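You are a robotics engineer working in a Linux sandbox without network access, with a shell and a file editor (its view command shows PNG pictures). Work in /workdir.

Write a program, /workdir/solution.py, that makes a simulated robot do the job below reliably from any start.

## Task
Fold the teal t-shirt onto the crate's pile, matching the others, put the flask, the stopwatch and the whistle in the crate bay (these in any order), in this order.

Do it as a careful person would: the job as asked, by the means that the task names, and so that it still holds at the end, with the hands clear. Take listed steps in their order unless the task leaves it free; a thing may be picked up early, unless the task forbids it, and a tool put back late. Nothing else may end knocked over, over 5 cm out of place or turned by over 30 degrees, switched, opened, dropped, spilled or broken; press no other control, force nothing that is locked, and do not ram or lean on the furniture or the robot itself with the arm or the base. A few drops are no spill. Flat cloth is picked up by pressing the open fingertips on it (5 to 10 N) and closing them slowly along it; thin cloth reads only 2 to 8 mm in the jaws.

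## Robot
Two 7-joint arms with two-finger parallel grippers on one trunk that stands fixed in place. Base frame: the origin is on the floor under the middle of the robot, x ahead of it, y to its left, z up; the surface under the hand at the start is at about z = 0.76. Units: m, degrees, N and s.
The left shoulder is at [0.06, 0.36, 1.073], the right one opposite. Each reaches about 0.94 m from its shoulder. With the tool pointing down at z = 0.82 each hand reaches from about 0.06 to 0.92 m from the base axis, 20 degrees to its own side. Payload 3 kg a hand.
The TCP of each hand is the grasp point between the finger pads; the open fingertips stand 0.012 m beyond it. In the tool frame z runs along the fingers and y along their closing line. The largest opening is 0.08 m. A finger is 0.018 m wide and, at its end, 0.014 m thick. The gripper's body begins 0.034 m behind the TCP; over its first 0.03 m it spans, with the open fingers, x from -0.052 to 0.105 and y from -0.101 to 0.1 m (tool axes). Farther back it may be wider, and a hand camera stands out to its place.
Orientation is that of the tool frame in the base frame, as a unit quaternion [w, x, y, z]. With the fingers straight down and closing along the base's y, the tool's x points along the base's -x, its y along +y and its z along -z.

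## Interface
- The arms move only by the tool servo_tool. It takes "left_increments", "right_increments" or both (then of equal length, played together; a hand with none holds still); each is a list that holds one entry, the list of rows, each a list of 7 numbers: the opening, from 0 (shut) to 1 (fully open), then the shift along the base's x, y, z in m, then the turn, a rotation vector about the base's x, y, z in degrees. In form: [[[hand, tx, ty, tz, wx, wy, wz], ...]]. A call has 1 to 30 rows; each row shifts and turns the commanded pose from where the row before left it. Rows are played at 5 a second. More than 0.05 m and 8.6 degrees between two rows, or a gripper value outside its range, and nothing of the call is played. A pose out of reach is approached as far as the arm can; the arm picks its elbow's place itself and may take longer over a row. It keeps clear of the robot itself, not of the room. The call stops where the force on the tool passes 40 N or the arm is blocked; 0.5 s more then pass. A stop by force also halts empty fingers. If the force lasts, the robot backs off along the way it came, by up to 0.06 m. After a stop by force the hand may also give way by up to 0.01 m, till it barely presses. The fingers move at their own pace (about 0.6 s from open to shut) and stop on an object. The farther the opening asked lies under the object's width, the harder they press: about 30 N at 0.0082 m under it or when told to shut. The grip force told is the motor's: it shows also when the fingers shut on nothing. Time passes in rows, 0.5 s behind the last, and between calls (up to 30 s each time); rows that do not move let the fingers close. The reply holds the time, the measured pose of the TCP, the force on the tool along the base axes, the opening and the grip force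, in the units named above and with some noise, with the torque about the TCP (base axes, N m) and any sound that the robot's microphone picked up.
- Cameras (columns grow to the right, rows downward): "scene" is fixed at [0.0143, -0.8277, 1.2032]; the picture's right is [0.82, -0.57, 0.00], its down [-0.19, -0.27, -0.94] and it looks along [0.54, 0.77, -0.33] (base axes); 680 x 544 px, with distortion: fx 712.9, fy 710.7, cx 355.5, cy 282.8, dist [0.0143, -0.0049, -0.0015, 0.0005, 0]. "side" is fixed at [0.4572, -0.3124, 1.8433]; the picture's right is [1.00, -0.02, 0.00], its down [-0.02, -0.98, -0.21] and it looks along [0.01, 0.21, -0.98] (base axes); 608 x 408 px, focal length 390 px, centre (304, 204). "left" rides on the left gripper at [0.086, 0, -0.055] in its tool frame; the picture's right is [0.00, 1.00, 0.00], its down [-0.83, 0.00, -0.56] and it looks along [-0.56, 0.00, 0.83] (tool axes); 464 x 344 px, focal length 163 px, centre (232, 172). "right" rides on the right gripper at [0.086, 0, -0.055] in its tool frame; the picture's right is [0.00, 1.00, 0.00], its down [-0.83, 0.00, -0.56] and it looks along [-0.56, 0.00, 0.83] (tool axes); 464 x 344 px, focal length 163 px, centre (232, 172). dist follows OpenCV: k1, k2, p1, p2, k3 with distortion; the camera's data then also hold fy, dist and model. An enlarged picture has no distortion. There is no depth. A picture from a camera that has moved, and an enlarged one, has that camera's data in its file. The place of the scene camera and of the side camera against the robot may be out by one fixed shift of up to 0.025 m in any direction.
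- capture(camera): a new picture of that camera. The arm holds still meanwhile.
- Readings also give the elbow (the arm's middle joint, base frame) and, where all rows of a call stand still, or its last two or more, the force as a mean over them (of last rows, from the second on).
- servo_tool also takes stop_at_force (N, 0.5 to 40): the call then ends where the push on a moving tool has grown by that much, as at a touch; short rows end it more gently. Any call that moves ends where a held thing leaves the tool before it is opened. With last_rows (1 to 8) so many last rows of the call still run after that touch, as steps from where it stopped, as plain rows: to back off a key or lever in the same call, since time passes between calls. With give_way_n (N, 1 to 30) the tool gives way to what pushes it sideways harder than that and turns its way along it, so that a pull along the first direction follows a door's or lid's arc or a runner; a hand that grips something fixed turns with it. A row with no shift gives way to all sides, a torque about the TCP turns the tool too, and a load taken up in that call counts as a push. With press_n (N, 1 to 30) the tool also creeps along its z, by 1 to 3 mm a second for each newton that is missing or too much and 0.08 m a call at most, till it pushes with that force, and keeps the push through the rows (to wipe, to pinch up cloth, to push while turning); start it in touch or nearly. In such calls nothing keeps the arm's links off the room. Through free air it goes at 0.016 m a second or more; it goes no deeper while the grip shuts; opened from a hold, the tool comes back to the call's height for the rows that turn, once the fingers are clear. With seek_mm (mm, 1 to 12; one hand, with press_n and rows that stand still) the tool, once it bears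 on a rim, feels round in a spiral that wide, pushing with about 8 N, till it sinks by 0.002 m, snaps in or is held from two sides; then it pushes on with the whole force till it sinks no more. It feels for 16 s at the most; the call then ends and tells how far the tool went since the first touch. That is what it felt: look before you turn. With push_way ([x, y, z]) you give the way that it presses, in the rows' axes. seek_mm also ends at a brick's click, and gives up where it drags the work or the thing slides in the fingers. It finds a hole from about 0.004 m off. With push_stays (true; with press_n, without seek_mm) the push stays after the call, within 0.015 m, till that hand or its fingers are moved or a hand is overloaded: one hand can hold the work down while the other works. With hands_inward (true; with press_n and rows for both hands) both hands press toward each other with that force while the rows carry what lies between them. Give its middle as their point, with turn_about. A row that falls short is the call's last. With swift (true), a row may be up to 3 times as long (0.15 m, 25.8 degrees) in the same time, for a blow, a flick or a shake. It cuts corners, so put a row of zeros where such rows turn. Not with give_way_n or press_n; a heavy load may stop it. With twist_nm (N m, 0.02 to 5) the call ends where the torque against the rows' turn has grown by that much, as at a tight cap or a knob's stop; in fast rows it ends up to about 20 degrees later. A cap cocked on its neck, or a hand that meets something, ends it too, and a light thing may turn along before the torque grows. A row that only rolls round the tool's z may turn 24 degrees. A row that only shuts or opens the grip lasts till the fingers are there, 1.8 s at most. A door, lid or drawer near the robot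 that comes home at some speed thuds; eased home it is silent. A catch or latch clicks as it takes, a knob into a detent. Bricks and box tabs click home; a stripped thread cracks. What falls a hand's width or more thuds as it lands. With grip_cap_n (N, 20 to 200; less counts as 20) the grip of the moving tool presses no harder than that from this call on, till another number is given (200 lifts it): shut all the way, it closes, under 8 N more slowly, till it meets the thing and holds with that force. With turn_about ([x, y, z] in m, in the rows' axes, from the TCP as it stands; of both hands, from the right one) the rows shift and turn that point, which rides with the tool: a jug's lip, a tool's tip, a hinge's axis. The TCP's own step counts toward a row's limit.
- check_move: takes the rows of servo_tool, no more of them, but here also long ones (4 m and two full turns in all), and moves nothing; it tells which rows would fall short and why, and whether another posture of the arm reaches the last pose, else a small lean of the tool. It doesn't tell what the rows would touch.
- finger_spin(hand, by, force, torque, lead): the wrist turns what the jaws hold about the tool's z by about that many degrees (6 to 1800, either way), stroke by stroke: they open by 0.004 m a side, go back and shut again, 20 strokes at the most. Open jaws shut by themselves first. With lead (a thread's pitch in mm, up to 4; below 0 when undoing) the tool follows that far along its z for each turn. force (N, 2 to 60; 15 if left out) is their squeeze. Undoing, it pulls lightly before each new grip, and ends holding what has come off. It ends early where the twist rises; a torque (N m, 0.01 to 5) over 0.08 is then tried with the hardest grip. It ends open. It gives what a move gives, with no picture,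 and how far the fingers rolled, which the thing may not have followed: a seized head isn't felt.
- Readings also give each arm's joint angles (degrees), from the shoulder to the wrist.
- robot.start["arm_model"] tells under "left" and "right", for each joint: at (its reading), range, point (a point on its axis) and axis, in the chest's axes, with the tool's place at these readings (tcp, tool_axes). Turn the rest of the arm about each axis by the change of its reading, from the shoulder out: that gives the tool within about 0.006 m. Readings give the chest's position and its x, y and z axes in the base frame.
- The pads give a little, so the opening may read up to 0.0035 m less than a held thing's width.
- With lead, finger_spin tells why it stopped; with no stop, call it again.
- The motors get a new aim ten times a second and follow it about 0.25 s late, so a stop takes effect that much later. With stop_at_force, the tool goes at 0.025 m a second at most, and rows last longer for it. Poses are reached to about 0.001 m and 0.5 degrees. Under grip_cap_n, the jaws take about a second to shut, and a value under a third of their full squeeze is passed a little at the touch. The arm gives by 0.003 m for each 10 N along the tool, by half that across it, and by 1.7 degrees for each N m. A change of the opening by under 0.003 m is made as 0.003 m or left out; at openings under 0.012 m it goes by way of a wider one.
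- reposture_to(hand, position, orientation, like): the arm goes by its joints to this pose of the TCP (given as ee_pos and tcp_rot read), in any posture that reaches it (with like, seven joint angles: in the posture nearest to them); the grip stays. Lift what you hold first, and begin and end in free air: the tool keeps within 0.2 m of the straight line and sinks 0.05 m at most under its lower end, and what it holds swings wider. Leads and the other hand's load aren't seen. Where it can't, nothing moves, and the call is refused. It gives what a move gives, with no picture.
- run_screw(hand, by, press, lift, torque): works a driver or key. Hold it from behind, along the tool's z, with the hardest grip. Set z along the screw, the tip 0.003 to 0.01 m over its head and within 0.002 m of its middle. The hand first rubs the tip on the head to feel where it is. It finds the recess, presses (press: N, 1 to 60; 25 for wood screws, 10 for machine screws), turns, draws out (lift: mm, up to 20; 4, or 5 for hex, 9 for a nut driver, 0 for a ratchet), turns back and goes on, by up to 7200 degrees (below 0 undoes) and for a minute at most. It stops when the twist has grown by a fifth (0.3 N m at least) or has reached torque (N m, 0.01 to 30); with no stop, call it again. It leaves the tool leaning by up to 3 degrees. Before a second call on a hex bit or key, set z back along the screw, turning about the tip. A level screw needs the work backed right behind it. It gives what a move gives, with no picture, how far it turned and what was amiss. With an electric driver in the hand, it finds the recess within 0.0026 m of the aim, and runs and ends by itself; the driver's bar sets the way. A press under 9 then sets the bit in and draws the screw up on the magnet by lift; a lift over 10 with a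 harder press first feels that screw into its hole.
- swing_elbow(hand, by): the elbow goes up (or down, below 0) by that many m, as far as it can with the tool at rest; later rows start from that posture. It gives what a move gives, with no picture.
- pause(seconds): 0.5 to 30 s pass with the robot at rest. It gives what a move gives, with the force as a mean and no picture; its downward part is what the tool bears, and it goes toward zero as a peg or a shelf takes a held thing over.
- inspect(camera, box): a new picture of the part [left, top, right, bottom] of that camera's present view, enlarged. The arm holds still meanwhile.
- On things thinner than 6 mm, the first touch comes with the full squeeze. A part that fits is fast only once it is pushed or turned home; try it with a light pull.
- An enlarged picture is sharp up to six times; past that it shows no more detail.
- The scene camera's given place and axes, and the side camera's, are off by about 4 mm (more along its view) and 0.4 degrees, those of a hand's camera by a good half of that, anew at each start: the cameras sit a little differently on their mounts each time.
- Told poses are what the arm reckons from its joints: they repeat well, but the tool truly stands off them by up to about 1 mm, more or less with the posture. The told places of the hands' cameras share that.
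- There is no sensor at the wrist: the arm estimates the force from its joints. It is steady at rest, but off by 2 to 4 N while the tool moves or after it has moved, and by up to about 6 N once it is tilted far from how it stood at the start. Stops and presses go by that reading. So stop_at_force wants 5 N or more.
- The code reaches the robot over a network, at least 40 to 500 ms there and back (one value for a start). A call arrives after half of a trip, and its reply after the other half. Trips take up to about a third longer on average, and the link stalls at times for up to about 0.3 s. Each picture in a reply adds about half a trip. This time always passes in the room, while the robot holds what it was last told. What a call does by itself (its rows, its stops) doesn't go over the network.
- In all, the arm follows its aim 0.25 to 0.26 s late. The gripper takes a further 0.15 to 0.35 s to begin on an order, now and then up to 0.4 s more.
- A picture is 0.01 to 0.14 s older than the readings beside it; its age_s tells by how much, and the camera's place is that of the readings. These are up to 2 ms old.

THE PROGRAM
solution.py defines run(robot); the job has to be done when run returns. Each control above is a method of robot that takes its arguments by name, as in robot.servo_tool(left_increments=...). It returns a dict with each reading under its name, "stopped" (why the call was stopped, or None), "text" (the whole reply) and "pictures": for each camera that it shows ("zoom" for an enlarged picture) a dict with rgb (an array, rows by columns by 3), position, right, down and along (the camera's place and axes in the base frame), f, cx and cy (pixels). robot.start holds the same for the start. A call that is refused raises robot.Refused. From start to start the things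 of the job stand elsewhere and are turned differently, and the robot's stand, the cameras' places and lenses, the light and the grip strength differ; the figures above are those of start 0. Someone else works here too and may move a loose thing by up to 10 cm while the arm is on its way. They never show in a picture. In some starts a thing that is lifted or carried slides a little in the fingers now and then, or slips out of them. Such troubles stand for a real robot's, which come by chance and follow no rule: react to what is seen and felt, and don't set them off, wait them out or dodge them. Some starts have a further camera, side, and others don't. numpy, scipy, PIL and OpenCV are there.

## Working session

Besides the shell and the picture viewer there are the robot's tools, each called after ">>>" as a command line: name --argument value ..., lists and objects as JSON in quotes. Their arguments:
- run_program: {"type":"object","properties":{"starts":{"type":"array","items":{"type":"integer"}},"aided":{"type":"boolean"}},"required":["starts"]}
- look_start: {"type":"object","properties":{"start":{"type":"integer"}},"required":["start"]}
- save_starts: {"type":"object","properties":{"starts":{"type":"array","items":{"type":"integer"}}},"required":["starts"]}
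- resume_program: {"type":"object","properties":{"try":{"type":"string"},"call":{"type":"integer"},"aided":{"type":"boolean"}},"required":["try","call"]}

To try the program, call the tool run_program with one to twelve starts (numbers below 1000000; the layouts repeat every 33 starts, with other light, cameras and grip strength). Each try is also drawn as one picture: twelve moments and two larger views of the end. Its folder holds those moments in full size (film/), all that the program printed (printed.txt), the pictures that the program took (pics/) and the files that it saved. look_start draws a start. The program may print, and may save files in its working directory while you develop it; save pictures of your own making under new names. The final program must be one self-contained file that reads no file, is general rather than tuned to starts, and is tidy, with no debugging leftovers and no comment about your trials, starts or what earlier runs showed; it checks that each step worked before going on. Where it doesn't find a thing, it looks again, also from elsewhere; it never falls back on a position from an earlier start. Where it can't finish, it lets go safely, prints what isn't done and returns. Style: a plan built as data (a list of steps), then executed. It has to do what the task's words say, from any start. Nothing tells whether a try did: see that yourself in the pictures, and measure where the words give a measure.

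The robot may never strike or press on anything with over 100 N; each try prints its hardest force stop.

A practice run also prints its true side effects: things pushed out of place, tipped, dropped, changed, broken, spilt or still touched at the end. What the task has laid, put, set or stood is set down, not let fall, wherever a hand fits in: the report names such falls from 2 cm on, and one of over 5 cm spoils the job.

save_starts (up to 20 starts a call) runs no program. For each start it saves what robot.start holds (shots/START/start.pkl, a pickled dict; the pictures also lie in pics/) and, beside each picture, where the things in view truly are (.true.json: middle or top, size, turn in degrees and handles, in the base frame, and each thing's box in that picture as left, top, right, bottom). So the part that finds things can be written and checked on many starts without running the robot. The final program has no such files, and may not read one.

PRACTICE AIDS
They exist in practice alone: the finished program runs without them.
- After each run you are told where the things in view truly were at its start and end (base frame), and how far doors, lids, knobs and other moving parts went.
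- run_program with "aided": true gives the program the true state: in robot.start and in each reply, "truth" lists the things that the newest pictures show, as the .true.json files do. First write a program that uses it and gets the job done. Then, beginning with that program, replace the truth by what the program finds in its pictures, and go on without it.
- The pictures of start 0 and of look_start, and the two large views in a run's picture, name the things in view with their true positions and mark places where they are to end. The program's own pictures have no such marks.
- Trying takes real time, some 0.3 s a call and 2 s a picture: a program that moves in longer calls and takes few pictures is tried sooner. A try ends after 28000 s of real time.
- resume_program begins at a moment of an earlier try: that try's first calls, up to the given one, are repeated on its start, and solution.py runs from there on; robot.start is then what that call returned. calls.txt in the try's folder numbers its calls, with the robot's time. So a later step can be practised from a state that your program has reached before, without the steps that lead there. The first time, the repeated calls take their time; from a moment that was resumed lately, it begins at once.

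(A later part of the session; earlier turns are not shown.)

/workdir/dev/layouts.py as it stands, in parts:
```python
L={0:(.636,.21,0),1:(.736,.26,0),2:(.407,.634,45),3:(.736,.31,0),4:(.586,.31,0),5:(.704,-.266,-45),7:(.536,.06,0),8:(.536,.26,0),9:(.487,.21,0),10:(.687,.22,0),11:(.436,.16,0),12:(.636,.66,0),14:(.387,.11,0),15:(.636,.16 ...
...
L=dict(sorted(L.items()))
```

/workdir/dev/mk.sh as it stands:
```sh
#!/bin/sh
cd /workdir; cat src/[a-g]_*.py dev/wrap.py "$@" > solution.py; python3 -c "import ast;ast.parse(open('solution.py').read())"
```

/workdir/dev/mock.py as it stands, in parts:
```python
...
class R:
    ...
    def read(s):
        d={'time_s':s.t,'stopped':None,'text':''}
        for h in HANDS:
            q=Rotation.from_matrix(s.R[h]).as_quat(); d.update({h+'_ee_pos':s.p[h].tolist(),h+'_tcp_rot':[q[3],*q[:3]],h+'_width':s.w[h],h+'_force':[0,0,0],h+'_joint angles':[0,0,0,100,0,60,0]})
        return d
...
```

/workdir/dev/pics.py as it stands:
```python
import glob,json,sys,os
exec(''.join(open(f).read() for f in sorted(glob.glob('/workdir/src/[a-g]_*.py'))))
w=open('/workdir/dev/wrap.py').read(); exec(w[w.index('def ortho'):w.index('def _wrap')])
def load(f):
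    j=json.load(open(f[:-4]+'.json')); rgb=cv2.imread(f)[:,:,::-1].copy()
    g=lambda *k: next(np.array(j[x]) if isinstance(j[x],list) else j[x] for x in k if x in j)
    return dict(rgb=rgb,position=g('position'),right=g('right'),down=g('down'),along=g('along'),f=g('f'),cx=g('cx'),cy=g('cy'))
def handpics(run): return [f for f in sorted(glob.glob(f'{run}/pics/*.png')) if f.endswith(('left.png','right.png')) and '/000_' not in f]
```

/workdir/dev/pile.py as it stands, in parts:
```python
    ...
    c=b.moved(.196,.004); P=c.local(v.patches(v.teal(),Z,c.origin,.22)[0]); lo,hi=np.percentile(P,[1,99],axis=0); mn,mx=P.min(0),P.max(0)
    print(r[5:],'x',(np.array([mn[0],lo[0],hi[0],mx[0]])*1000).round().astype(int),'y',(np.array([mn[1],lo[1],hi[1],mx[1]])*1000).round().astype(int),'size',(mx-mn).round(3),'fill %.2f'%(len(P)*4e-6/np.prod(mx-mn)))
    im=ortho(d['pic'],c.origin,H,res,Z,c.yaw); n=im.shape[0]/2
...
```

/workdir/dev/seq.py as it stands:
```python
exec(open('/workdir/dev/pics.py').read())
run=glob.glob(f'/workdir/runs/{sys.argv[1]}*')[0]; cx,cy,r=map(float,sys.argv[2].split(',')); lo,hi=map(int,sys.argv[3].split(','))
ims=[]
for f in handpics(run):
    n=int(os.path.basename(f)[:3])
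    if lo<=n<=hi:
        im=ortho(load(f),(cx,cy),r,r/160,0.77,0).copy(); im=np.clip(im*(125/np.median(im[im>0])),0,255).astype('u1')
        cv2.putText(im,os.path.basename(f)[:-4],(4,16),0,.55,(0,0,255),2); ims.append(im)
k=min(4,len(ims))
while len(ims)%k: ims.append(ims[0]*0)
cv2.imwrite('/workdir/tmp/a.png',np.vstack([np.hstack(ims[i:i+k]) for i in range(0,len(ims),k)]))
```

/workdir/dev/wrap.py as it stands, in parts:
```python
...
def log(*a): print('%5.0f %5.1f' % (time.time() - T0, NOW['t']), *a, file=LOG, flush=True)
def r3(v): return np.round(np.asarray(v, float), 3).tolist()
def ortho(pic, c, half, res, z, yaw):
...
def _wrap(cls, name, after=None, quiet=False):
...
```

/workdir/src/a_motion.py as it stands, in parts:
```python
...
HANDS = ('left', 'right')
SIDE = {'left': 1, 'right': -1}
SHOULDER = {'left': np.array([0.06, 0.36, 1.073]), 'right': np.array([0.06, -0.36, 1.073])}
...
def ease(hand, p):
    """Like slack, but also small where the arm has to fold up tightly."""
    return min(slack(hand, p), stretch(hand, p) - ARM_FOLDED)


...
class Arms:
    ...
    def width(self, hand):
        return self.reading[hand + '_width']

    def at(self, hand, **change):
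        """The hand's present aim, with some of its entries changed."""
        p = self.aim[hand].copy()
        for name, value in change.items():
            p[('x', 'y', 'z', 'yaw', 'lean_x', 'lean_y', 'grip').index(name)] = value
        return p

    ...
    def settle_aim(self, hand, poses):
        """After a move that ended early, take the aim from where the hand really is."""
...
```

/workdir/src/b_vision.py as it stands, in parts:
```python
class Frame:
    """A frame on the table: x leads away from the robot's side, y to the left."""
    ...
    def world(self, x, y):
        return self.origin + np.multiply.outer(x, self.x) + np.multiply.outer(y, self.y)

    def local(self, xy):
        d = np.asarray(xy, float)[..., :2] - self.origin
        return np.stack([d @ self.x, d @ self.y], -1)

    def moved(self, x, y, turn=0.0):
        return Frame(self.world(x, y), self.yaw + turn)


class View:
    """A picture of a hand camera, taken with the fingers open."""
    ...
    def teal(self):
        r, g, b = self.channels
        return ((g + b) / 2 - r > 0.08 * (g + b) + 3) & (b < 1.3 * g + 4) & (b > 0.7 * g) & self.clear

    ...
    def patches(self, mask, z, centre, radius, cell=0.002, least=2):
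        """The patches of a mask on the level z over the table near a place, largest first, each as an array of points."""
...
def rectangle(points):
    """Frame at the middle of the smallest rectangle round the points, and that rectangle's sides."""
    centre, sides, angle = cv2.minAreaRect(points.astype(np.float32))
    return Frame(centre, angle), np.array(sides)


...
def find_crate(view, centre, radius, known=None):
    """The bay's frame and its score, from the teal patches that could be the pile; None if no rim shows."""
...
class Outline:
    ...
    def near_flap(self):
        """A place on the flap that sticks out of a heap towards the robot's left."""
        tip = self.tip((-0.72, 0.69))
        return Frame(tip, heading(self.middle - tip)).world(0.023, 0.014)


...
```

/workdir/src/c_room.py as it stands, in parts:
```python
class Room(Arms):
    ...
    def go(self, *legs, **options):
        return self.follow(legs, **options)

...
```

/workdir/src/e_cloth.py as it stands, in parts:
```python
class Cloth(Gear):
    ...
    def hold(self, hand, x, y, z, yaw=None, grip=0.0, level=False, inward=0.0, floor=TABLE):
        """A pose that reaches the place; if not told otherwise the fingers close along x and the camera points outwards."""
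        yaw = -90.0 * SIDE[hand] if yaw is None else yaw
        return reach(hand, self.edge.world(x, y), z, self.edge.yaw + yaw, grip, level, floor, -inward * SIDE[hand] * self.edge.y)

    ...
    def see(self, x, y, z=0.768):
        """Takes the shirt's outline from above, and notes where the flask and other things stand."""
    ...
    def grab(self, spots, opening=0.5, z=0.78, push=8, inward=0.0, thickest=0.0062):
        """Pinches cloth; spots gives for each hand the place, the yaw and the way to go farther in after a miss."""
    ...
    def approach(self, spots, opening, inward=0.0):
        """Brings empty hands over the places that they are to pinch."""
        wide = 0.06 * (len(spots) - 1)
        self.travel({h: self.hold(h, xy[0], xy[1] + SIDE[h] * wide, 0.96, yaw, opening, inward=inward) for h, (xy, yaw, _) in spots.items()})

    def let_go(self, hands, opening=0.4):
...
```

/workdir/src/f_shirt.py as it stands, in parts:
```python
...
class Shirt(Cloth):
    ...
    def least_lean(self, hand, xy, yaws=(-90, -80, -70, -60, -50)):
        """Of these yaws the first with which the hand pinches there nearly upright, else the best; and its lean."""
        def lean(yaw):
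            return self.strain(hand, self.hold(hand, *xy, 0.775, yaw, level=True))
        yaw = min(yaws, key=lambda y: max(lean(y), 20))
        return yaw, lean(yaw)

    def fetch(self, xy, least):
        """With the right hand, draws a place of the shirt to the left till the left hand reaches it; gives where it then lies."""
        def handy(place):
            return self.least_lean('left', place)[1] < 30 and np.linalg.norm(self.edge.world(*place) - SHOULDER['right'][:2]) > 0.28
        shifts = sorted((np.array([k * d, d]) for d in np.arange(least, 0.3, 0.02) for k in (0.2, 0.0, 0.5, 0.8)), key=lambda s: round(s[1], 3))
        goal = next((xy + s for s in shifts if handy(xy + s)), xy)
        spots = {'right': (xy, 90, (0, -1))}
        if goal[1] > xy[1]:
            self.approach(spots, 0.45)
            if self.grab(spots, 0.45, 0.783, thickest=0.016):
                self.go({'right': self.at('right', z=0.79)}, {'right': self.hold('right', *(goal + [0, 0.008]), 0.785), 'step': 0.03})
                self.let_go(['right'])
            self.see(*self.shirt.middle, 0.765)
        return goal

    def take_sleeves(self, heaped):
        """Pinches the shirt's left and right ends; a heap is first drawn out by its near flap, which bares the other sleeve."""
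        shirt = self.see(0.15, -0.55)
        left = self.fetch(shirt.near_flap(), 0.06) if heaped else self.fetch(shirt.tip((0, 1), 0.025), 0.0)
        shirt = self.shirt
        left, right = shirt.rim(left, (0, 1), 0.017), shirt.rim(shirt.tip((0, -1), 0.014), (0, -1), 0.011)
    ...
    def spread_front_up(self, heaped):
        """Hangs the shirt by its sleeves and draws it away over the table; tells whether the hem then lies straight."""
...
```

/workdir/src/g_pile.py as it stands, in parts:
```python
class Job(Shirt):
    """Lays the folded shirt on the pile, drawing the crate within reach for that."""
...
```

View /workdir/tmp/a.png

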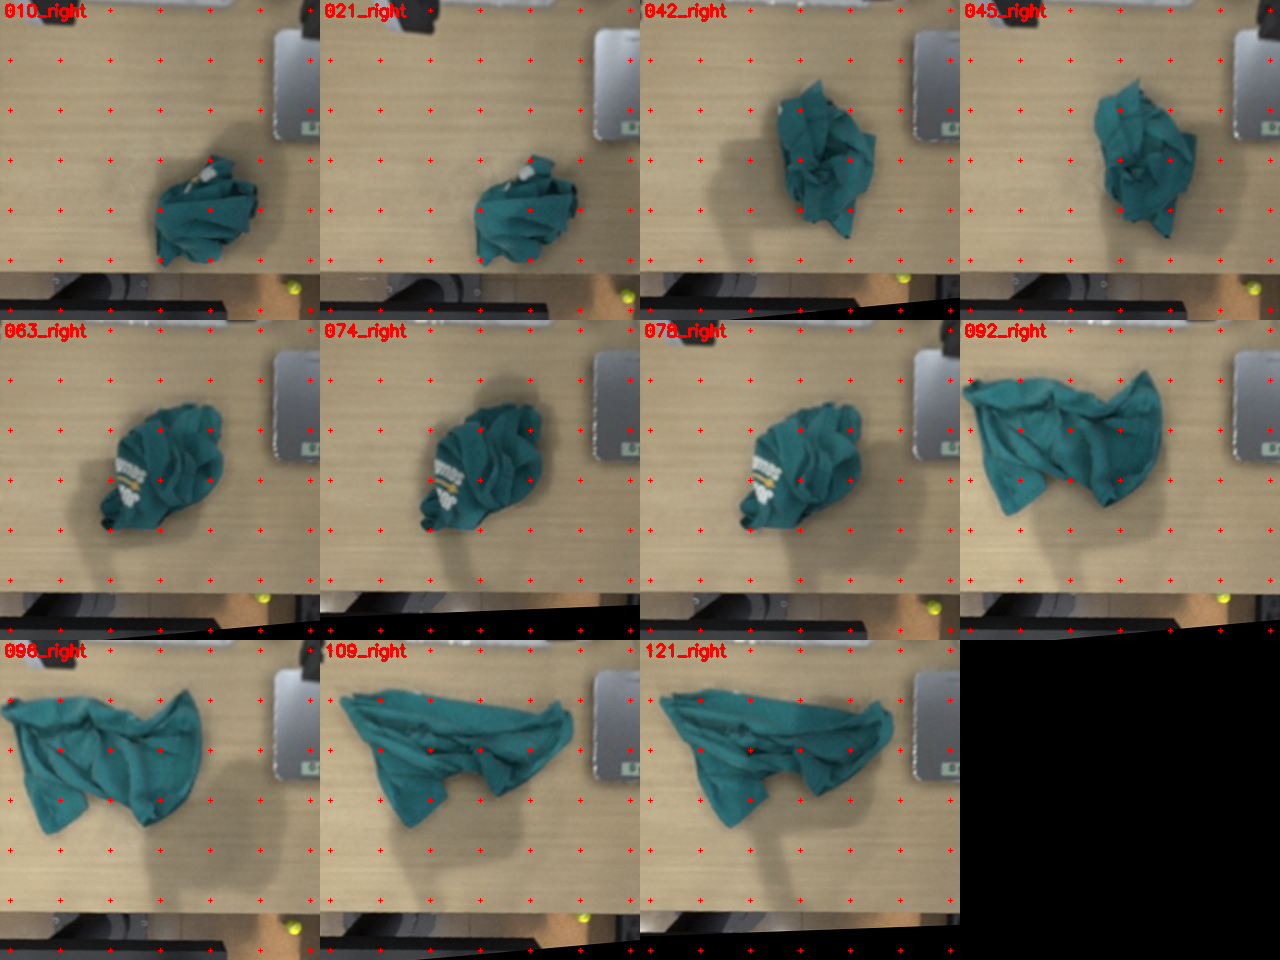

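```bash
cd /workdir && cat >> dev/wrap.py <<'E'
def resumed_at(robot, bay, yaws=(0, 0), edge=-0.185):
    j = Job(robot); j.bay = Frame(bay[:2], bay[2]); j.edge = j.bay.moved(edge, 0); NOW['stack'] = []; NOW['n'] = 50
    for h, y in zip(HANDS, yaws): j.settle_aim(h, [j.at(h, yaw=y, grip=0.0 if j.width(h) < 0.016 else min(1, j.width(h) / 0.08))])
    return j
def _sent2(s, st, rows, **o):
    for h in rows: log('        joints', h, s.reading[h + '_joint angles'], 'aim', r3(s.aim[h]))
    if st: log(s.reading['text'][:900])
E
cat > dev/u2.py <<'E'
_wrap(Arms, 'send', _sent2, True)
_wrap(Room, 'reposture', lambda s, r, h, *a: log('   reposture', h, s.reading[h + '_joint angles']), True)
def run(robot):
    j = resumed_at(robot, (0.436, 0.16, 0))
    shirt = j.see(0.15, -0.55)
    log('flap', shirt.near_flap(), j.edge.world(*shirt.near_flap()))
    j.fetch(shirt.near_flap(), 0.06)
E
sh dev/mk.sh dev/u2.py
```

```text
(no output)
```

>>> resume_program --try "029_start308" --call 5

```text
start 308: the program crashed; ended at 14 s after 3 calls; force stops 0; side effects: none; picture: runs/030_start308/film.png
truly, at the start (base frame, m): teal t-shirt middle [0.375, -0.439, 0.79], its own corners (two of the hem, then the upper outer ends) [[0.295, -0.434, 0.762], [0.37, -0.469, 0.765], [0.38, -0.525, 0.761], [0.304, -0.362, 0.761]], the middle of its top edge [0.477, -0.444, 0.769], 18% lying open; flask middle [0.314, 0.241, 0.836], turned -100.0 degrees; crate bay top [0.436, 0.16, 0.768], turned -90.0 degrees; stopwatch middle [0.311, 0.151, 0.778], turned -92.0 degrees; whistle middle [0.304, 0.062, 0.778], turned -80.0 degrees; folded teal t-shirt middle [0.632, 0.164, 0.799], turned -89.0 degrees; squad crate middle [0.58, 0.16, 0.787], turned -90.0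 degrees; folded teal t-shirt middle [0.63, 0.161, 0.778], turned -91.0 degrees; gear board middle [0.31, 0.148, 0.764], turned -92.0 degrees
truly, at the end (base frame, m): teal t-shirt middle [0.375, -0.439, 0.79], its own corners (two of the hem, then the upper outer ends) [[0.295, -0.434, 0.762], [0.37, -0.469, 0.765], [0.38, -0.525, 0.761], [0.304, -0.362, 0.761]], the middle of its top edge [0.477, -0.444, 0.769], 18% lying open; flask middle [0.314, 0.241, 0.836], turned -100.0 degrees; crate bay top [0.436, 0.16, 0.768], turned -90.0 degrees; stopwatch middle [0.311, 0.151, 0.778], turned -92.0 degrees; whistle middle [0.304, 0.062, 0.778], turned -80.0 degrees; table box right latch middle [0.403, 0.557, 0.879], turned to 148.0 degrees (shut 0.0, open 150.0); storage box middle [0.442, 0.726, 0.84], turned -103.0 degrees
truly, parts that move: table box right latch turns from 0 (shut) to 150 (open) degrees: 148 at the start, 148 to 148 on the way, 148 at the end
Traceback (most recent call last):
  File "solution.py", line 1294, in run
    shirt = j.see(0.15, -0.55)
  File "solution.py", line 1226, in g
    try: r = f(self, *a, **k)
             ~^^^^^^^^^^^^^^^
  File "solution.py", line 751, in see
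    view = self.look(place, hand, height)
  File "solution.py", line 1232, in g
    if after: after(self, r, *a, **k)
              ~~~~~^^^^^^^^^^^^^^^^^^
  File "solution.py", line 1241, in _looked
    tag = (NOW['stack'] or ['top'])[-1] if (NOW['stack'] or ['top'])[-1] != 'see' else NOW['stack'][-2]
                                                                                       ~~~~~~~~~~~~^^^^
IndexError: list index out of range
```

```bash
cd /workdir && sed -i "s/j.edge = j.bay.moved(edge, 0); NOW\['stack'\] = \[\]/j.edge = j.bay.moved(edge, 0); NOW['stack'] = ['top']/" dev/wrap.py && sh dev/mk.sh dev/u2.py
```

```text
(no output)
```

>>> resume_program --try "029_start308" --call 5

```text
start 308: the program ran to its end; ended at 36 s after 11 calls; force stops 0; side effects: none; picture: runs/031_start308/film.png
truly, at the start (base frame, m): teal t-shirt middle [0.375, -0.439, 0.79], its own corners (two of the hem, then the upper outer ends) [[0.295, -0.434, 0.762], [0.37, -0.469, 0.765], [0.38, -0.525, 0.761], [0.304, -0.362, 0.761]], the middle of its top edge [0.477, -0.444, 0.769], 18% lying open; flask middle [0.314, 0.241, 0.836], turned -100.0 degrees; crate bay top [0.436, 0.16, 0.768], turned -90.0 degrees; stopwatch middle [0.311, 0.151, 0.778], turned -92.0 degrees; whistle middle [0.304, 0.062, 0.778], turned -80.0 degrees; folded teal t-shirt middle [0.632, 0.164, 0.799], turned -89.0 degrees; squad crate middle [0.58, 0.16, 0.787], turned -90.0 degrees; folded teal t-shirt middle [0.63, 0.161, 0.778], turned -91.0 degrees; gear board middle [0.31, 0.148, 0.764], turned -92.0 degrees
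truly, at the end (base frame, m): teal t-shirt middle [0.375, -0.439, 0.79], its own corners (two of the hem, then the upper outer ends) [[0.295, -0.434, 0.762], [0.37, -0.469, 0.765], [0.38, -0.525, 0.761], [0.304, -0.362, 0.761]], the middle of its top edge [0.477, -0.444, 0.769], 18% lying open; flask middle [0.314, 0.241, 0.836], turned -100.0 degrees; crate bay top [0.436, 0.16, 0.768], turned -90.0 degrees; stopwatch middle [0.311, 0.151, 0.778], turned -92.0 degrees; whistle middle [0.304, 0.062, 0.778], turned -80.0 degrees; table box right latch middle [0.403, 0.557, 0.879], turned to 148.0 degrees (shut 0.0, open 150.0); storage box middle [0.442, 0.726, 0.84], turned -103.0 degrees
truly, parts that move: table box right latch turns from 0 (shut) to 150 (open) degrees: 148 at the start, 148 to 148 on the way, 148 at the end; kitchen scale tare button slides from 0 (shut) to 2 (open) mm: -0 at the start, -0 to -0 on the way, -0 at the end
```

```bash
cd /workdir && cut -c1-330 runs/031_start308/log.txt | grep -v "^left_\|^chest\|^time_s\|^right_tcp\|^right_ft\|^right_wi\|^right_gr"
```

```text
   12  10.9     9  l [0.407, 0.478, 1.149] w0.0799 f[-0.3, -0.3, 1.5] j3 -18 r [0.468, -0.394, 1.2] w0.0799 f[1.2, 2.0, -2.1] j3 -6
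   12  10.9         joints left [3.7, -37.2, -18.0, 140.3, -11.5, 75.7, -8.2] aim [0.536, 0.114, 1.141, -14.394, -15.713, 4.071, 0.999]
   12  10.9         joints right [2.8, -16.7, -6.4, 115.3, -1.8, 97.2, -0.4] aim [0.406, -0.479, 1.151, 0.344, -0.343, -0.345, 0.999]
   15  10.9    reposture left [-20.4, -35.2, 1.5, 140.6, 0.5, 74.4, -19.6]
   15  10.9 untwist left [3.7, -37.2, -18.0, 140.3, -11.5, 75.7, -8.2] -> [-20.4, -35.2, 1.5, 140.6, 0.5, 74.4, -19.6] dur 2.6 None
   17  10.9 SEEN x [0.022, 0.234] y [-0.502, -0.7] sides [[-504, -636], [-502, -685], [-504, -699], [-514, -700], [-615, -655]] flask False print 1 [0.17, -0.562]
   17  10.9 flap [ 0.04869027 -0.51857505] [ 0.29969027 -0.35857505]
   22  18.6     13  l [0.407, 0.48, 1.15] w0.0799 f[0.3, -0.5, 0.0] j3 1 r [0.3, -0.358, 0.96] w0.0360 f[2.4, -1.5, 0.7] j3 -19
   22  18.6         joints left [-20.5, -35.0, 1.3, 140.4, 0.4, 74.4, -19.8] aim [0.407, 0.478, 1.149, 0.0, 0.0, 0.0, 0.999]
   22  18.6         joints right [17.6, -38.3, -18.9, 167.9, -11.4, 67.4, -79.4] aim [0.468, -0.393, 1.2, -2.514, -15.985, 0.702, 1.0]
   25  18.6    reposture right [1.5, -36.6, -1.0, 168.1, -0.7, 66.4, -88.7]
   25  18.6 untwist right [17.6, -38.3, -18.9, 167.9, -11.4, 67.4, -79.4] -> [1.5, -36.6, -1.0, 168.1, -0.7, 66.4, -88.7] dur 1.6 None
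   28  22.8     6  r [0.3, -0.36, 0.862] w0.0360 f[-0.3, 0.6, -0.4] j3 84
   28  22.8         joints right [-74.4, -81.1, 84.0, 173.8, 89.9, 102.9, -158.1] aim [0.3, -0.358, 0.96, 90.0, -18.0, -0.107, 0.45]
   28  22.8 STOPPED short of the goal {'left': [], 'right': [0.545, 0.524]} ['right hand out of reach, approached as far as the arm can: row 4 (row 4: joint 4 at its end (1 is at the shoulder); short by 0.009 m and 3.0 degrees)']
   30  24.5     4  r [0.301, -0.359, 0.862] w0.0360 f[1.4, 1.1, -0.5] j3 84
   30  24.5         joints right [-74.5, -81.0, 84.1, 173.7, 89.9, 102.9, -158.0] aim [0.3, -0.36, 0.862, 90.083, -1.566, 22.268, 0.45]
   32  25.9     2  r [0.301, -0.36, 0.932] w0.0321 f[1.6, 1.0, -2.4] j3 66
   32  25.9         joints right [-73.1, -82.2, 65.8, 171.9, 73.0, 106.3, -155.0] aim [0.301, -0.359, 0.862, 90.083, -1.566, 22.268, 0.4]
   36  29.8     15  r [0.435, -0.446, 1.2] w0.0799 f[2.3, 1.8, -1.0] j3 49
   36  29.8         joints right [-121.2, -82.7, 49.2, 112.4, 46.5, 131.1, -67.5] aim [0.301, -0.359, 0.932, 90.083, -1.566, 22.268, 0.4]
   45  29.8    reposture right [39.0, -29.1, -40.2, 118.5, -15.0, 100.3, 11.6]
   45  29.8 untwist right [-121.2, -82.7, 49.2, 112.4, 46.5, 131.1, -67.5] -> [39.0, -29.1, -40.2, 118.5, -15.0, 100.3, 11.6] dur 5.8 None
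   47  29.8 SEEN x [0.022, 0.234] y [-0.501, -0.699] sides [[-503, -637], [-503, -683], [-499, -699], [-516, -698], [-608, -654]] flask False print 0 
```

```bash
cd /workdir && sed -n 1,45p runs/025_start44/log.txt | cut -c1-260; diff <(sed -n '/^def reach/,/^class Arms/p' runs/025_start44/solution.py) <(sed -n '/^def reach/,/^class Arms/p' solution.py); diff <(sed -n '/    def fetch/,/def take_sleeves/p' runs/025_start44/solution.py) <(sed -n '/    def fetch/,/def take_sleeves/p' solution.py)
```

```text
    0   0.0 > survey
    3   1.9     6  l [0.42, 0.33, 1.299] w0.0799 f[0.4, 0.4, 0.4] j3 2 r [0.42, -0.33, 1.299] w0.0799 f[-1.8, -0.8, -0.1] j3 0
    9   4.8     6  l [0.528, 0.117, 1.14] w0.0799 f[-0.1, 0.2, -0.2] j3 15 r [0.405, -0.48, 1.152] w0.0799 f[-0.1, 0.9, 0.5] j3 -14
   10   4.8 bay [0.435, 0.162] 0.5 edge [-0.228, 0.0] 0.5
   10   4.8 > folding_place
   11   4.8 = folding_place (-0.45, 0.5)
   11   4.8 > spread_front_up True
   11   4.8 > take_sleeves True
   15   8.8     8  l [0.407, 0.48, 1.151] w0.0799 f[0.3, 0.2, 0.5] j3 -10 r [0.43, -0.392, 1.199] w0.0799 f[-1.1, -1.8, 0.2] j3 -6
   16   8.8 SEEN x [0.06, 0.268] y [-0.506, -0.704] sides [[-508, -640], [-506, -688], [-506, -700], [-518, -704], [-611, -667]] flask [0.105, 0.054] print 0 
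   21  12.6     13  r [0.299, -0.361, 0.96] w0.0360 f[-0.6, 1.0, 0.1] j3 -21
   24  12.6 untwist right [18.9, -38.9, -21.2, 167.8, -12.8, 68.0, -79.7] -> [0.9, -37.1, -1.2, 168.3, -0.8, 66.5, -90.1] dur 1.5 None
   34  16.8     6  r [0.299, -0.362, 0.784] w0.0360 f[-1.1, -0.3, 2.0] j3 102
  168  25.9     11  r [0.3, -0.362, 0.781] w0.0081 f[1.6, -0.5, 7.6] j3 103
  168  25.9 PINCH right w0.0081 z0.7807 lean[-0. 24.] yaw90
  199  27.8     5  r [0.346, -0.292, 0.783] w0.0077 f[0.1, -2.4, 1.8] j3 105
  226  29.8     6  r [0.346, -0.294, 0.854] w0.0319 f[0.0, 0.3, -1.5] j3 89
  232  33.7     16  r [0.434, -0.448, 1.2] w0.0799 f[-0.1, 0.8, 0.0] j3 55
  238  33.7 untwist right [-106.9, -65.4, 54.7, 114.8, 37.2, 117.8, -53.8] -> [-52.5, -25.2, 32.5, 118.7, 8.4, 98.8, -16.9] dur 2.6 None
  239  33.7 SEEN x [0.067, 0.265] y [-0.449, -0.695] sides [[-495, -643], [-447, -656], [-459, -697], [-477, -691], [-522, -653]] flask [0.105, 0.054] print 0 
  249  41.7     17  l [0.347, -0.245, 0.961] w0.0400 f[0.3, 0.2, 0.9] j3 25 r [0.387, -0.584, 0.96] w0.0400 f[0.2, -0.2, 1.9] j3 2
  253  41.7 untwist left [40.5, 24.9, 25.2, 107.5, -8.1, 39.3, -21.4] -> [59.3, 22.8, 4.9, 107.6, 4.6, 38.9, -29.5] dur 2.3 None
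  266  45.8     5  l [0.347, -0.304, 0.784] w0.0439 f[0.1, 1.1, 1.2] j3 5 r [0.387, -0.524, 0.783] w0.0439 f[-1.9, -0.1, 1.0] j3 10
  329  49.3     11  r [0.388, -0.525, 0.775] w0.0056 f[-0.6, 0.2, 7.1] j3 10 l [0.348, -0.305, 0.776] w0.0067 f[0.5, 0.2, 8.1] j3 5
  329  49.3 PINCH right w0.0056 z0.7751 lean[-0. 12.] yaw90 left w0.0067 z0.7765 lean[  0. -12.] yaw-90
  356  50.6     2  l [0.345, -0.264, 0.856] w0.0065 f[-0.1, 0.9, 0.6] j3 2 r [0.385, -0.564, 0.857] w0.0056 f[0.3, -0.2, 1.3] j3 -1
  356  50.6 = take_sleeves True
  467  56.5     22  l [0.641, -0.057, 0.821] w0.0065 f[-0.7, -0.8, 0.7] j3 -3 r [0.644, -0.506, 0.82] w0.0056 f[-1.4, 0.8, -0.8] j3 4
  497  59.7     6  l [0.64, -0.056, 0.89] w0.0556 f[1.4, 0.4, 0.7] j3 -5 r [0.645, -0.506, 0.889] w0.0556 f[-2.4, -0.8, 1.4] j3 4
  503  64.3     15  l [0.408, 0.48, 1.149] w0.0556 f[0.9, 0.1, 0.7] j3 -24 r [0.467, -0.277, 1.2] w0.0787 f[-1.1, -1.3, 0.3] j3 17
  509  64.3 untwist left [11.3, -38.5, -24.4, 139.7, -15.3, 76.7, -4.8] -> [-22.2, -34.7, 2.5, 140.3, 1.6, 74.4, -20.9] dur 2.6 None
  510  64.3 SEEN x [0.148, 0.466] y [-0.191, -0.663] sides [[-243, -581], [-243, -581], [-245, -581], [-241, -583], [-187, -671]] flask [0.105, 0.078] print 0 
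  510  64.3 = spread_front_up True
  510  64.3 > spread_front_down
  516  70.9     13  l [0.373, -0.04, 0.96] w0.0497 f[1.0, -0.7, 0.9] j3 37 r [0.374, -0.465, 0.96] w0.0497 f[-0.3, -0.8, 1.6] j3 -14
  520  70.9 untwist left [15.3, 2.6, 36.8, 133.8, -2.3, 44.3, -35.7] -> [51.7, 2.1, 0.2, 133.9, 0.0, 44.2, -37.4] dur 2.0 None
  532  75.4     5  l [0.374, -0.101, 0.78] w0.0497 f[0.2, 0.8, 0.4] j3 2 r [0.372, -0.405, 0.78] w0.0497 f[0.5, 0.0, 0.2] j3 -2
  640  85.1     11  l [0.375, -0.101, 0.775] w0.0043 f[1.0, 0.8, 7.6] j3 2 r [0.372, -0.406, 0.774] w0.0041 f[-0.3, 0.1, 7.5] j3 0
  640  85.1 PINCH left w0.0043 z0.7746 lean[0. 0.] yaw-90 right w0.0041 z0.7745 lean[0. 0.] yaw90
  640  85.1 > folding_place
  640  85.1 = folding_place (-0.45, 0.5)
  709  91.7     27  l [0.559, -0.135, 0.914] w0.0043 f[0.2, -0.1, -0.4] j3 2 r [0.561, -0.439, 0.914] w0.0040 f[-2.2, -1.1, 1.0] j3 -15
  734  93.8     7  l [0.708, -0.134, 0.796] w0.0043 f[-0.9, 0.3, 1.3] j3 2 r [0.713, -0.437, 0.795] w0.0041 f[-1.8, -1.0, 1.5] j3 -10
  805 101.7     6  l [0.71, -0.133, 0.864] w0.0324 f[0.9, 0.7, 0.3] j3 2 r [0.713, -0.438, 0.863] w0.0320 f[-2.9, -0.3, -0.8] j3 -10
  805 101.7 > folding_place
```

```bash
cd /workdir && ls shots | head -40 | tr '\n' ' '; cat dev/layouts.py | head -30; cat dev/t_fetch.py | head -40
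```

```text
0 1 10 11 12 13 14 15 16 17 18 19 2 20 21 22 23 24 25 26 27 28 29 3 30 31 32 33 34 35 4 5 6 7 8 9 L={0:(.636,.21,0),1:(.736,.26,0),2:(.407,.634,45),3:(.736,.31,0),4:(.586,.31,0),5:(.704,-.266,-45),7:(.536,.06,0),8:(.536,.26,0),9:(.487,.21,0),10:(.687,.22,0),11:(.436,.16,0),12:(.636,.66,0),14:(.387,.11,0),15:(.636,.16,0),16:(.686,.26,0),17:(.686,.21,0),18:(.486,.2,0),20:(.436,.06,0),23:(.586,.21,0),24:(.686,.41,0),25:(.74,-.30,-45),26:(.636,.26,0),27:(.386,.01,0),28:(.436,-.14,0),29:(.436,.26,0),32:(.486,.31,0)}
for a,b in {19:1,21:1,22:1,13:3,6:4,31:8,30:26}.items(): L[a]=L[b]
L=dict(sorted(L.items()))
import glob,pickle,os,sys
exec(''.join(open(f).read() for f in sorted(glob.glob('src/[a-g]_*.py'))))
w=open('dev/wrap.py').read(); exec(w[w.index('def ortho'):w.index('def _wrap')])
ims=[]
for r in sys.argv[1:]:
    fs=sorted(glob.glob(f'runs/{r}/0[345]_take_sleeves.pkl'))[:2]; O=[]
    for f in fs:
        d=pickle.load(open(f,'rb')); e=Frame(*d['edge']); o=find_shirt(View(d['pic']),e,Frame(*d['bay']),e.local(d['xy']),0.765); O.append(o)
        if len(O)==1: l,rr=o.sleeve_ends(); ac=unit(rr-l); c=e.world(*(o.middle+[0,0.02])); pts=[l,rr]
        else: pts=[o.tip((0,1))-[0,.016],o.rim(rr,ac,.01),o.rim(o.points[o.points@ac>(o.points@ac).max()-0.014].mean(0),ac,0.01)]
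        im=ortho(d['pic'],c,.18,.0009,.765,e.yaw)
        for p,col in zip(pts,[(0,255,255),(0,255,255),(255,0,255)]):
            q=(e.local(c)-p)/.0009+200; cv2.circle(im,(int(q[1]),int(q[0])),3,col,-1)
        cv2.putText(im,r,(4,20),0,.6,(0,0,255),2); ims.append(im)
while len(ims)%4: ims.append(ims[0]*0)
cv2.imwrite('tmp/a.png',np.vstack([np.hstack(ims[i:i+4]) for i in range(0,len(ims),4)]))
```

```bash
cd /workdir && ls shots/0 shots/0/pics; python3 - <<'E'
import json,glob
j=json.load(open(glob.glob('/workdir/shots/0/pics/*scene*.true.json')[0])); print(json.dumps(j)[:900])
E
```

```text
shots/0:
pics
start.pkl

shots/0/pics:
000_left.json
000_left.png
000_left.true.json
000_right.json
000_right.png
000_right.true.json
000_scene.json
000_scene.png
000_scene.true.json
000_side.json
000_side.png
000_side.true.json
{"time_s": 0.0, "things": [{"name": "teal t-shirt", "centre": [0.562, -0.477, 0.79], "corners": [[0.54, -0.58, 0.773], [0.67, -0.526, 0.766], [0.574, -0.377, 0.769], [0.481, -0.371, 0.775]], "top_z": 0.848, "own_corners": [[0.487, -0.447, 0.762], [0.548, -0.504, 0.765], [0.54, -0.56, 0.761], [0.518, -0.381, 0.761]], "lies_open": 0.18, "neck": [0.658, -0.513, 0.769], "box": [454, 405, 711, 567]}, {"name": "flask", "centre": [0.511, 0.303, 0.836], "size": [0.05, 0.05, 0.134], "yaw": -97.0, "tilt": 0, "foot_top_z": [0.769, 0.903], "box": [196, 218, 228, 296]}, {"name": "crate bay", "top": [0.636, 0.21, 0.768], "size": [0.268, 0.1], "yaw": -90.0}, {"name": "stopwatch", "centre": [0.513, 0.213, 0.778], "size": [0.052, 0.06, 0.018], "yaw": -89.0, "tilt": 0, "foot_top_z": [0.769, 0.787], "box": [219, 292, 254, 311]}, {"name": "whistle", "centre": [0.511, 0.123, 0.778], "size": [0.045, 0.021, 0.
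```

```bash
cd /workdir && cat > dev/t_flap.py <<'E'
exec(open('/workdir/dev/pics.py').read()); exec(open('/workdir/dev/layouts.py').read())
class R: start={h+'_ee_pos':[.5,0,1] for h in HANDS}
for k,(x,y,a) in L.items():
    t=[t for f in glob.glob(f'/workdir/shots/{k}/pics/*.true.json') for t in json.load(open(f))['things'] if t['name']=='teal t-shirt']
    if not t: print(k,'none'); continue
    j=Job(R); j.bay=Frame((x,y),a); j.edge=j.bay.moved(-.185,0); c=np.array(t[0]['own_corners'])[:,:2]; f=j.edge.local(c[3])+[0.005,0]; r=j.edge.local(c[2])
    pr=j.hold('right',*f,0.783,90,level=True); 
    print(k,'mid',np.round(t[0]['centre'][:2],2),'flap',c[3],'edge',f.round(2),'right ease %.3f lean %s'%(ease('right',pr),pr[4:6].round()),'left',np.round(j.least_lean('left',f)),'| rsleeve ease %.3f'%ease('right',j.hold('right',*r,0.783,90,level=True,inward=12)))
E
python3 dev/t_flap.py
```

```text
0 mid [ 0.56 -0.48] flap [ 0.518 -0.381] edge [ 0.07 -0.59] right ease 0.145 lean [0. 0.] left [-60.  70.] | rsleeve ease 0.217
1 mid [ 0.71 -0.35] flap [ 0.651 -0.26 ] edge [ 0.11 -0.52] right ease 0.189 lean [0. 0.] left [-50.  30.] | rsleeve ease 0.150
2 mid [0.79 0.19] flap [0.692 0.236] edge [ 0.11 -0.48] right ease -0.078 lean [ 4. -4.] left [-90.   0.] | rsleeve ease -0.089
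3 mid [ 0.68 -0.33] flap [ 0.63  -0.233] edge [ 0.08 -0.54] right ease 0.204 lean [0. 0.] left [-90.  16.] | rsleeve ease 0.192
4 mid [ 0.54 -0.28] flap [ 0.477 -0.191] edge [ 0.08 -0.5 ] right ease 0.136 lean [0. 0.] left [-90.   0.] | rsleeve ease 0.150
5 mid [ 0.29 -0.7 ] flap [ 0.306 -0.593] edge [ 0.14 -0.51] right ease 0.029 lean [0. 0.] left [-50. 420.] | rsleeve ease 0.131
6 mid [ 0.57 -0.29] flap [ 0.502 -0.203] edge [ 0.11 -0.51] right ease 0.155 lean [0. 0.] left [-90.   0.] | rsleeve ease 0.187
7 mid [ 0.46 -0.54] flap [ 0.4   -0.457] edge [ 0.05 -0.52] right ease 0.043 lean [0. 0.] left [-70. 109.] | rsleeve ease 0.188
8 mid [ 0.5  -0.35] flap [ 0.443 -0.26 ] edge [ 0.1  -0.52] right ease 0.084 lean [0. 0.] left [-90.   0.] | rsleeve ease 0.124
9 mid [ 0.43 -0.47] flap [ 0.377 -0.382] edge [ 0.08 -0.59] right ease 0.009 lean [0. 0.] left [-90.   6.] | rsleeve ease 0.115
10 mid [ 0.63 -0.46] flap [ 0.563 -0.379] edge [ 0.07 -0.6 ] right ease 0.188 lean [0. 0.] left [-60. 139.] | rsleeve ease 0.182
11 mid [ 0.38 -0.44] flap [ 0.304 -0.362] edge [ 0.06 -0.52] right ease -0.043 lean [ 0. 24.] left [-90.   0.] | rsleeve ease 0.064
12 mid [0.58 0.06] flap [0.52  0.148] edge [ 0.07 -0.51] right ease 0.106 lean [0. 0.] left [-90.   0.] | rsleeve ease 0.207
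13 mid [ 0.69 -0.27] flap [ 0.664 -0.167] edge [ 0.12 -0.48] right ease 0.155 lean [0. 0.] left [-90.   6.] | rsleeve ease 0.192
14 mid [ 0.32 -0.57] flap [ 0.253 -0.49 ] edge [ 0.06 -0.6 ] right ease -0.019 lean [ 0. 24.] left [-80.  68.] | rsleeve ease 0.107
15 mid [ 0.57 -0.53] flap [ 0.516 -0.436] edge [ 0.07 -0.6 ] right ease 0.148 lean [0. 0.] left [-60. 206.] | rsleeve ease 0.214
16 mid [ 0.63 -0.31] flap [ 0.559 -0.232] edge [ 0.06 -0.49] right ease 0.200 lean [0. 0.] left [-90.   0.] | rsleeve ease 0.221
17 mid [ 0.62 -0.49] flap [ 0.58  -0.395] edge [ 0.08 -0.6 ] right ease 0.206 lean [0. 0.] left [-60. 206.] | rsleeve ease 0.195
18 mid [ 0.43 -0.46] flap [ 0.388 -0.362] edge [ 0.09 -0.56] right ease 0.019 lean [0. 0.] left [-90.   2.] | rsleeve ease 0.096
19 mid [ 0.66 -0.41] flap [ 0.61  -0.321] edge [ 0.06 -0.58] right ease 0.236 lean [0. 0.] left [-50.  84.] | rsleeve ease 0.183
20 mid [ 0.42 -0.55] flap [ 0.368 -0.457] edge [ 0.12 -0.52] right ease 0.014 lean [0. 0.] left [-70.  74.] | rsleeve ease 0.150
21 mid [ 0.7  -0.33] flap [ 0.627 -0.256] edge [ 0.08 -0.52] right ease 0.212 lean [0. 0.] left [-80.  20.] | rsleeve ease 0.135
22 mid [ 0.66 -0.41] flap [ 0.605 -0.317] edge [ 0.06 -0.58] right ease 0.231 lean [0. 0.] left [-50.  66.] | rsleeve ease 0.183
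23 mid [ 0.57 -0.38] flap [ 0.526 -0.287] edge [ 0.13 -0.5 ] right ease 0.157 lean [0. 0.] left [-90.   4.] | rsleeve ease 0.197
24 mid [ 0.63 -0.2 ] flap [ 0.571 -0.108] edge [ 0.07 -0.52] right ease 0.219 lean [0. 0.] left [-90.   0.] | rsleeve ease 0.227
25 mid [ 0.2  -0.75] flap [ 0.217 -0.65 ] edge [ 0.07 -0.62] right ease 0.020 lean [0. 0.] left [-50. 526.] | rsleeve ease 0.160
26 mid [ 0.56 -0.44] flap [ 0.504 -0.351] edge [ 0.06 -0.61] right ease 0.131 lean [0. 0.] left [-90.  20.] | rsleeve ease 0.214
27 mid [ 0.32 -0.65] flap [ 0.259 -0.562] edge [ 0.06 -0.57] right ease 0.003 lean [ 0. 12.] left [-80. 278.] | rsleeve ease 0.165
28 mid [ 0.36 -0.74] flap [ 0.312 -0.646] edge [ 0.07 -0.51] right ease 0.068 lean [0. 0.] left [-80. 557.] | rsleeve ease 0.212
29 mid [ 0.38 -0.44] flap [ 0.328 -0.344] edge [ 0.08 -0.6 ] right ease -0.026 lean [ 0. 24.] left [-90.   0.] | rsleeve ease 0.043
30 mid [ 0.58 -0.4 ] flap [ 0.533 -0.301] edge [ 0.09 -0.56] right ease 0.162 lean [0. 0.] left [-90.  10.] | rsleeve ease 0.199
31 mid [ 0.47 -0.42] flap [ 0.404 -0.34 ] edge [ 0.06 -0.6 ] right ease 0.034 lean [0. 0.] left [-90.   0.] | rsleeve ease 0.137
32 mid [ 0.44 -0.26] flap [ 0.395 -0.167] edge [ 0.1  -0.48] right ease 0.074 lean [0. 0.] left [-90.   0.] | rsleeve ease 0.053
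```

```bash
cd /workdir && cat > dev/pile2.py <<'E'
exec(open('/workdir/dev/pics.py').read()); exec(open('/workdir/dev/layouts.py').read())
ims=[]; Z=0.826; res=0.0008; H=0.17
for r in sorted(sum([glob.glob(f'/workdir/runs/{a}*') for a in sys.argv[1:]],[])):
    x,y,a=L[int(r.split('start')[-1].split('_')[0])%33]; b0=Frame((x,y),a); best=None
    for f in handpics(r)[-9:]:
        p=load(f); d=np.linalg.norm(p['position'][:2]-b0.world(.196,0))
        if p['position'][2]>1.12 and (best is None or d<best[0]+0.005): best=(d,p,f)
    d,p,f=best; v=View(p); fit=find_crate(v,b0.world(.196,0),.3,b0); b=fit[0] if fit else b0
    c=b.moved(.196,.004); P=c.local(v.patches(v.teal(),Z,c.origin,.22)[0]); lo,hi=np.percentile(P,[1,99],axis=0); mn,mx=P.min(0),P.max(0)
    print(r[14:],os.path.basename(f),'x',(np.array([mn[0],lo[0],hi[0],mx[0]])*1000).round().astype(int),'y',(np.array([mn[1],lo[1],hi[1],mx[1]])*1000).round().astype(int),'size',(mx-mn).round(3),'fill %.2f'%(len(P)*4e-6/np.prod(mx-mn)))
    im=ortho(p,c.origin,H,res,Z,c.yaw).copy(); n=im.shape[0]/2; im=np.clip(im*(105/np.median(im[im>0])),0,255).astype('u1')
    for m,col in ((0,(0,255,255)),(.025,(0,0,255))): cv2.rectangle(im,(int(n-(.1075+m)/res),int(n-(.122+m)/res)),(int(n+(.1075+m)/res),int(n+(.122+m)/res)),col,1)
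    cv2.putText(im,r[14:],(4,16),0,.6,(0,0,255),2); ims.append(im)
k=3 if len(ims)<=6 else 4
while len(ims)%k: ims.append(ims[0]*0)
cv2.imwrite('/workdir/tmp/a.png',np.vstack([np.hstack(ims[i:i+k]) for i in range(0,len(ims),k)]))
E
python3 dev/pile2.py 029
```

```text
029_start303 233_left.png x [-126 -120  108  116] y [-122 -112  110  116] size [0.242 0.238] fill 0.91
029_start304 192_left.png x [-124 -118  107  116] y [-120 -107  101  106] size [0.241 0.226] fill 0.89
029_start305 213_left.png x [-128 -124  104  112] y [-122 -116  100  104] size [0.24  0.226] fill 0.90
029_start306 241_left.png x [-126 -119  111  124] y [-116 -109  101  109] size [0.249 0.225] fill 0.88
029_start307 226_left.png x [-132 -124  114  128] y [-100  -96  108  114] size [0.26  0.214] fill 0.87
029_start308 218_left.png x [-124 -120   92   98] y [-98 -94  92  96] size [0.222 0.194] fill 0.92
```

View /workdir/tmp/a.png

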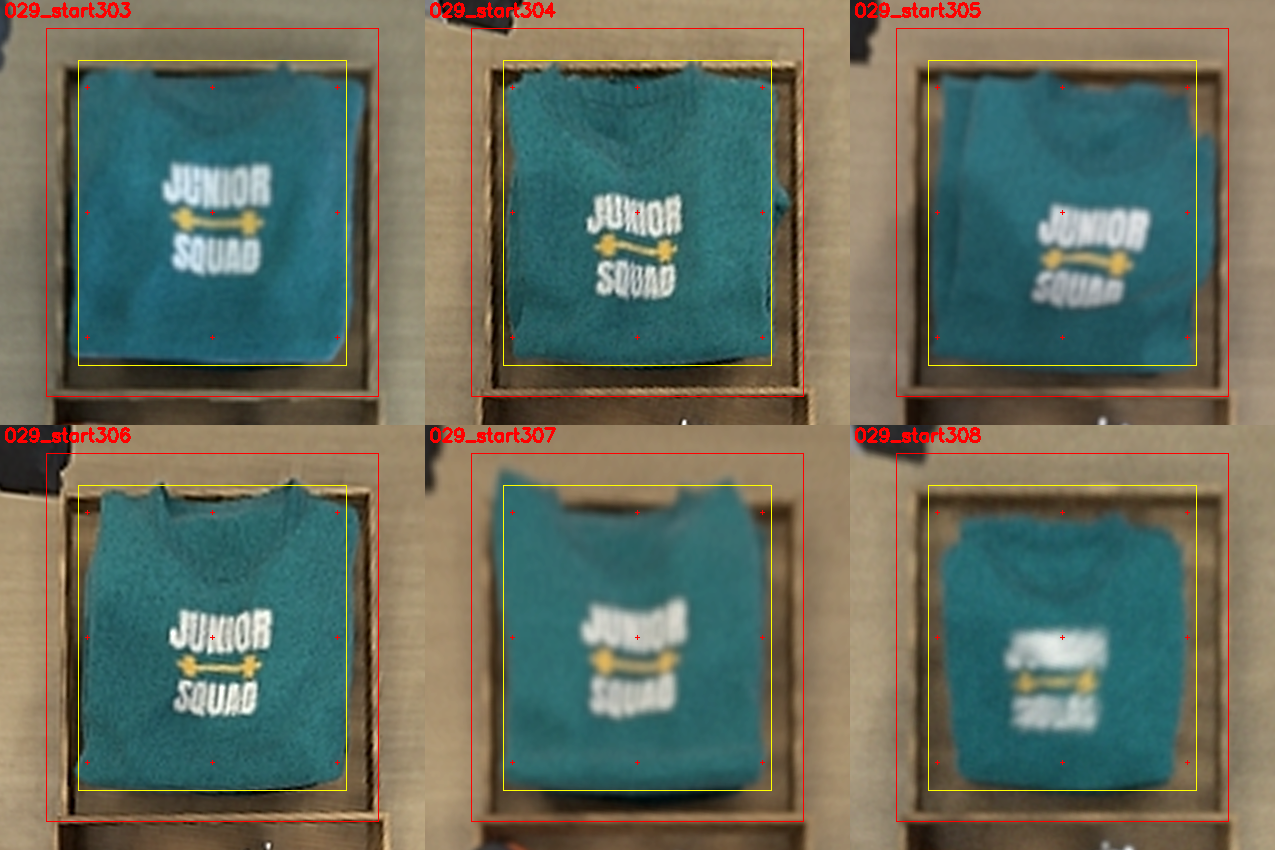

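```bash
cd /workdir && python3 - <<'E'
import json,glob
for f in glob.glob('/workdir/shots/0/pics/*.true.json'):
    for t in json.load(open(f))['things']:
        if 'folded' in t['name']: print(t)
    break
E
python3 dev/seq.py 029_start305 0.55,-0.2,0.3 40,135
```

```text
{'name': 'folded teal t-shirt', 'centre': [0.832, 0.214, 0.799], 'size': [0.215, 0.244, 0.021], 'yaw': -89.0, 'tilt': 0, 'foot_top_z': [0.789, 0.809], 'box': [383, 69, 465, 135]}
{'name': 'folded teal t-shirt', 'centre': [0.83, 0.211, 0.778], 'size': [0.215, 0.244, 0.021], 'yaw': -91.0, 'tilt': 0, 'foot_top_z': [0.768, 0.789], 'box': [381, 78, 459, 139]}
```

View /workdir/tmp/a.png

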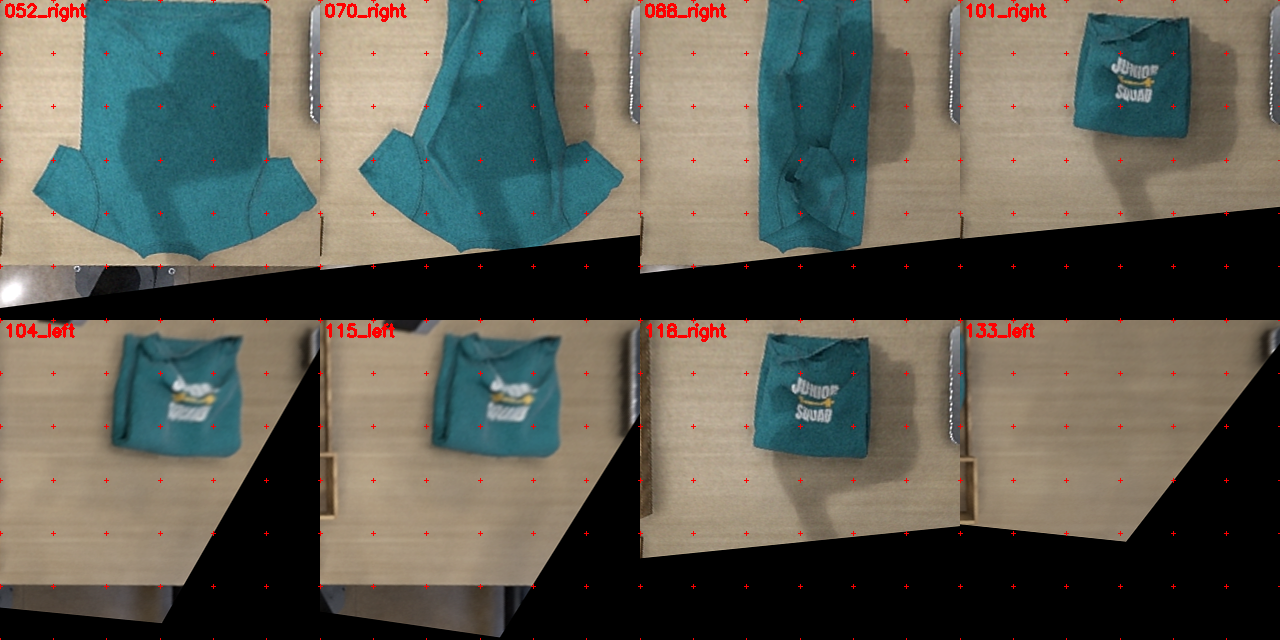

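```bash
cd /workdir && python3 - <<'E'
p='src/f_shirt.py'
s=open(p).read()
old=s[s.index("    def fetch(self"):s.index("    def take_sleeves")]
new='''    def fetch(self, xy, least):
        """Draws a place of the shirt to the left till the left hand reaches it; gives where it then lies."""
        def handy(place):
            return self.least_lean('left', place)[1] < 30 and np.linalg.norm(self.edge.world(*place) - SHOULDER['right'][:2]) > 0.28
        shifts = sorted((np.array([k * d, d]) for d in np.arange(least, 0.3, 0.02) for k in (0.2, 0.0, 0.5, 0.8)), key=lambda s: round(s[1], 3))
        goal = next((xy + s for s in shifts if handy(xy + s)), xy)
        cramped = ease('right', self.hold('right', *xy, 0.783, level=True)) < 0
        hand = 'left' if cramped and self.least_lean('left', xy, (-90,))[1] < 20 else 'right'
        spots = {hand: (xy, -90 * SIDE[hand], (0, -1))}
        if goal[1] > xy[1]:
            self.approach(spots, 0.45)
            if self.grab(spots, 0.45, 0.783, thickest=0.016):
                self.go({hand: self.at(hand, z=0.79)}, {hand: self.hold(hand, *(goal + [0, 0.008]), 0.785), 'step': 0.03})
                self.let_go([hand])
            else:
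                goal = xy
            self.see(*self.shirt.middle, 0.765)
        return goal

'''
open(p,'w').write(s.replace(old,new))
E
cat > dev/u2.py <<'E'
def run(robot):
    j = resumed_at(robot, (0.436, 0.16, 0))
    log(j.spread_front_up(True))
E
sh dev/mk.sh dev/u2.py
```

```text
(no output)
```

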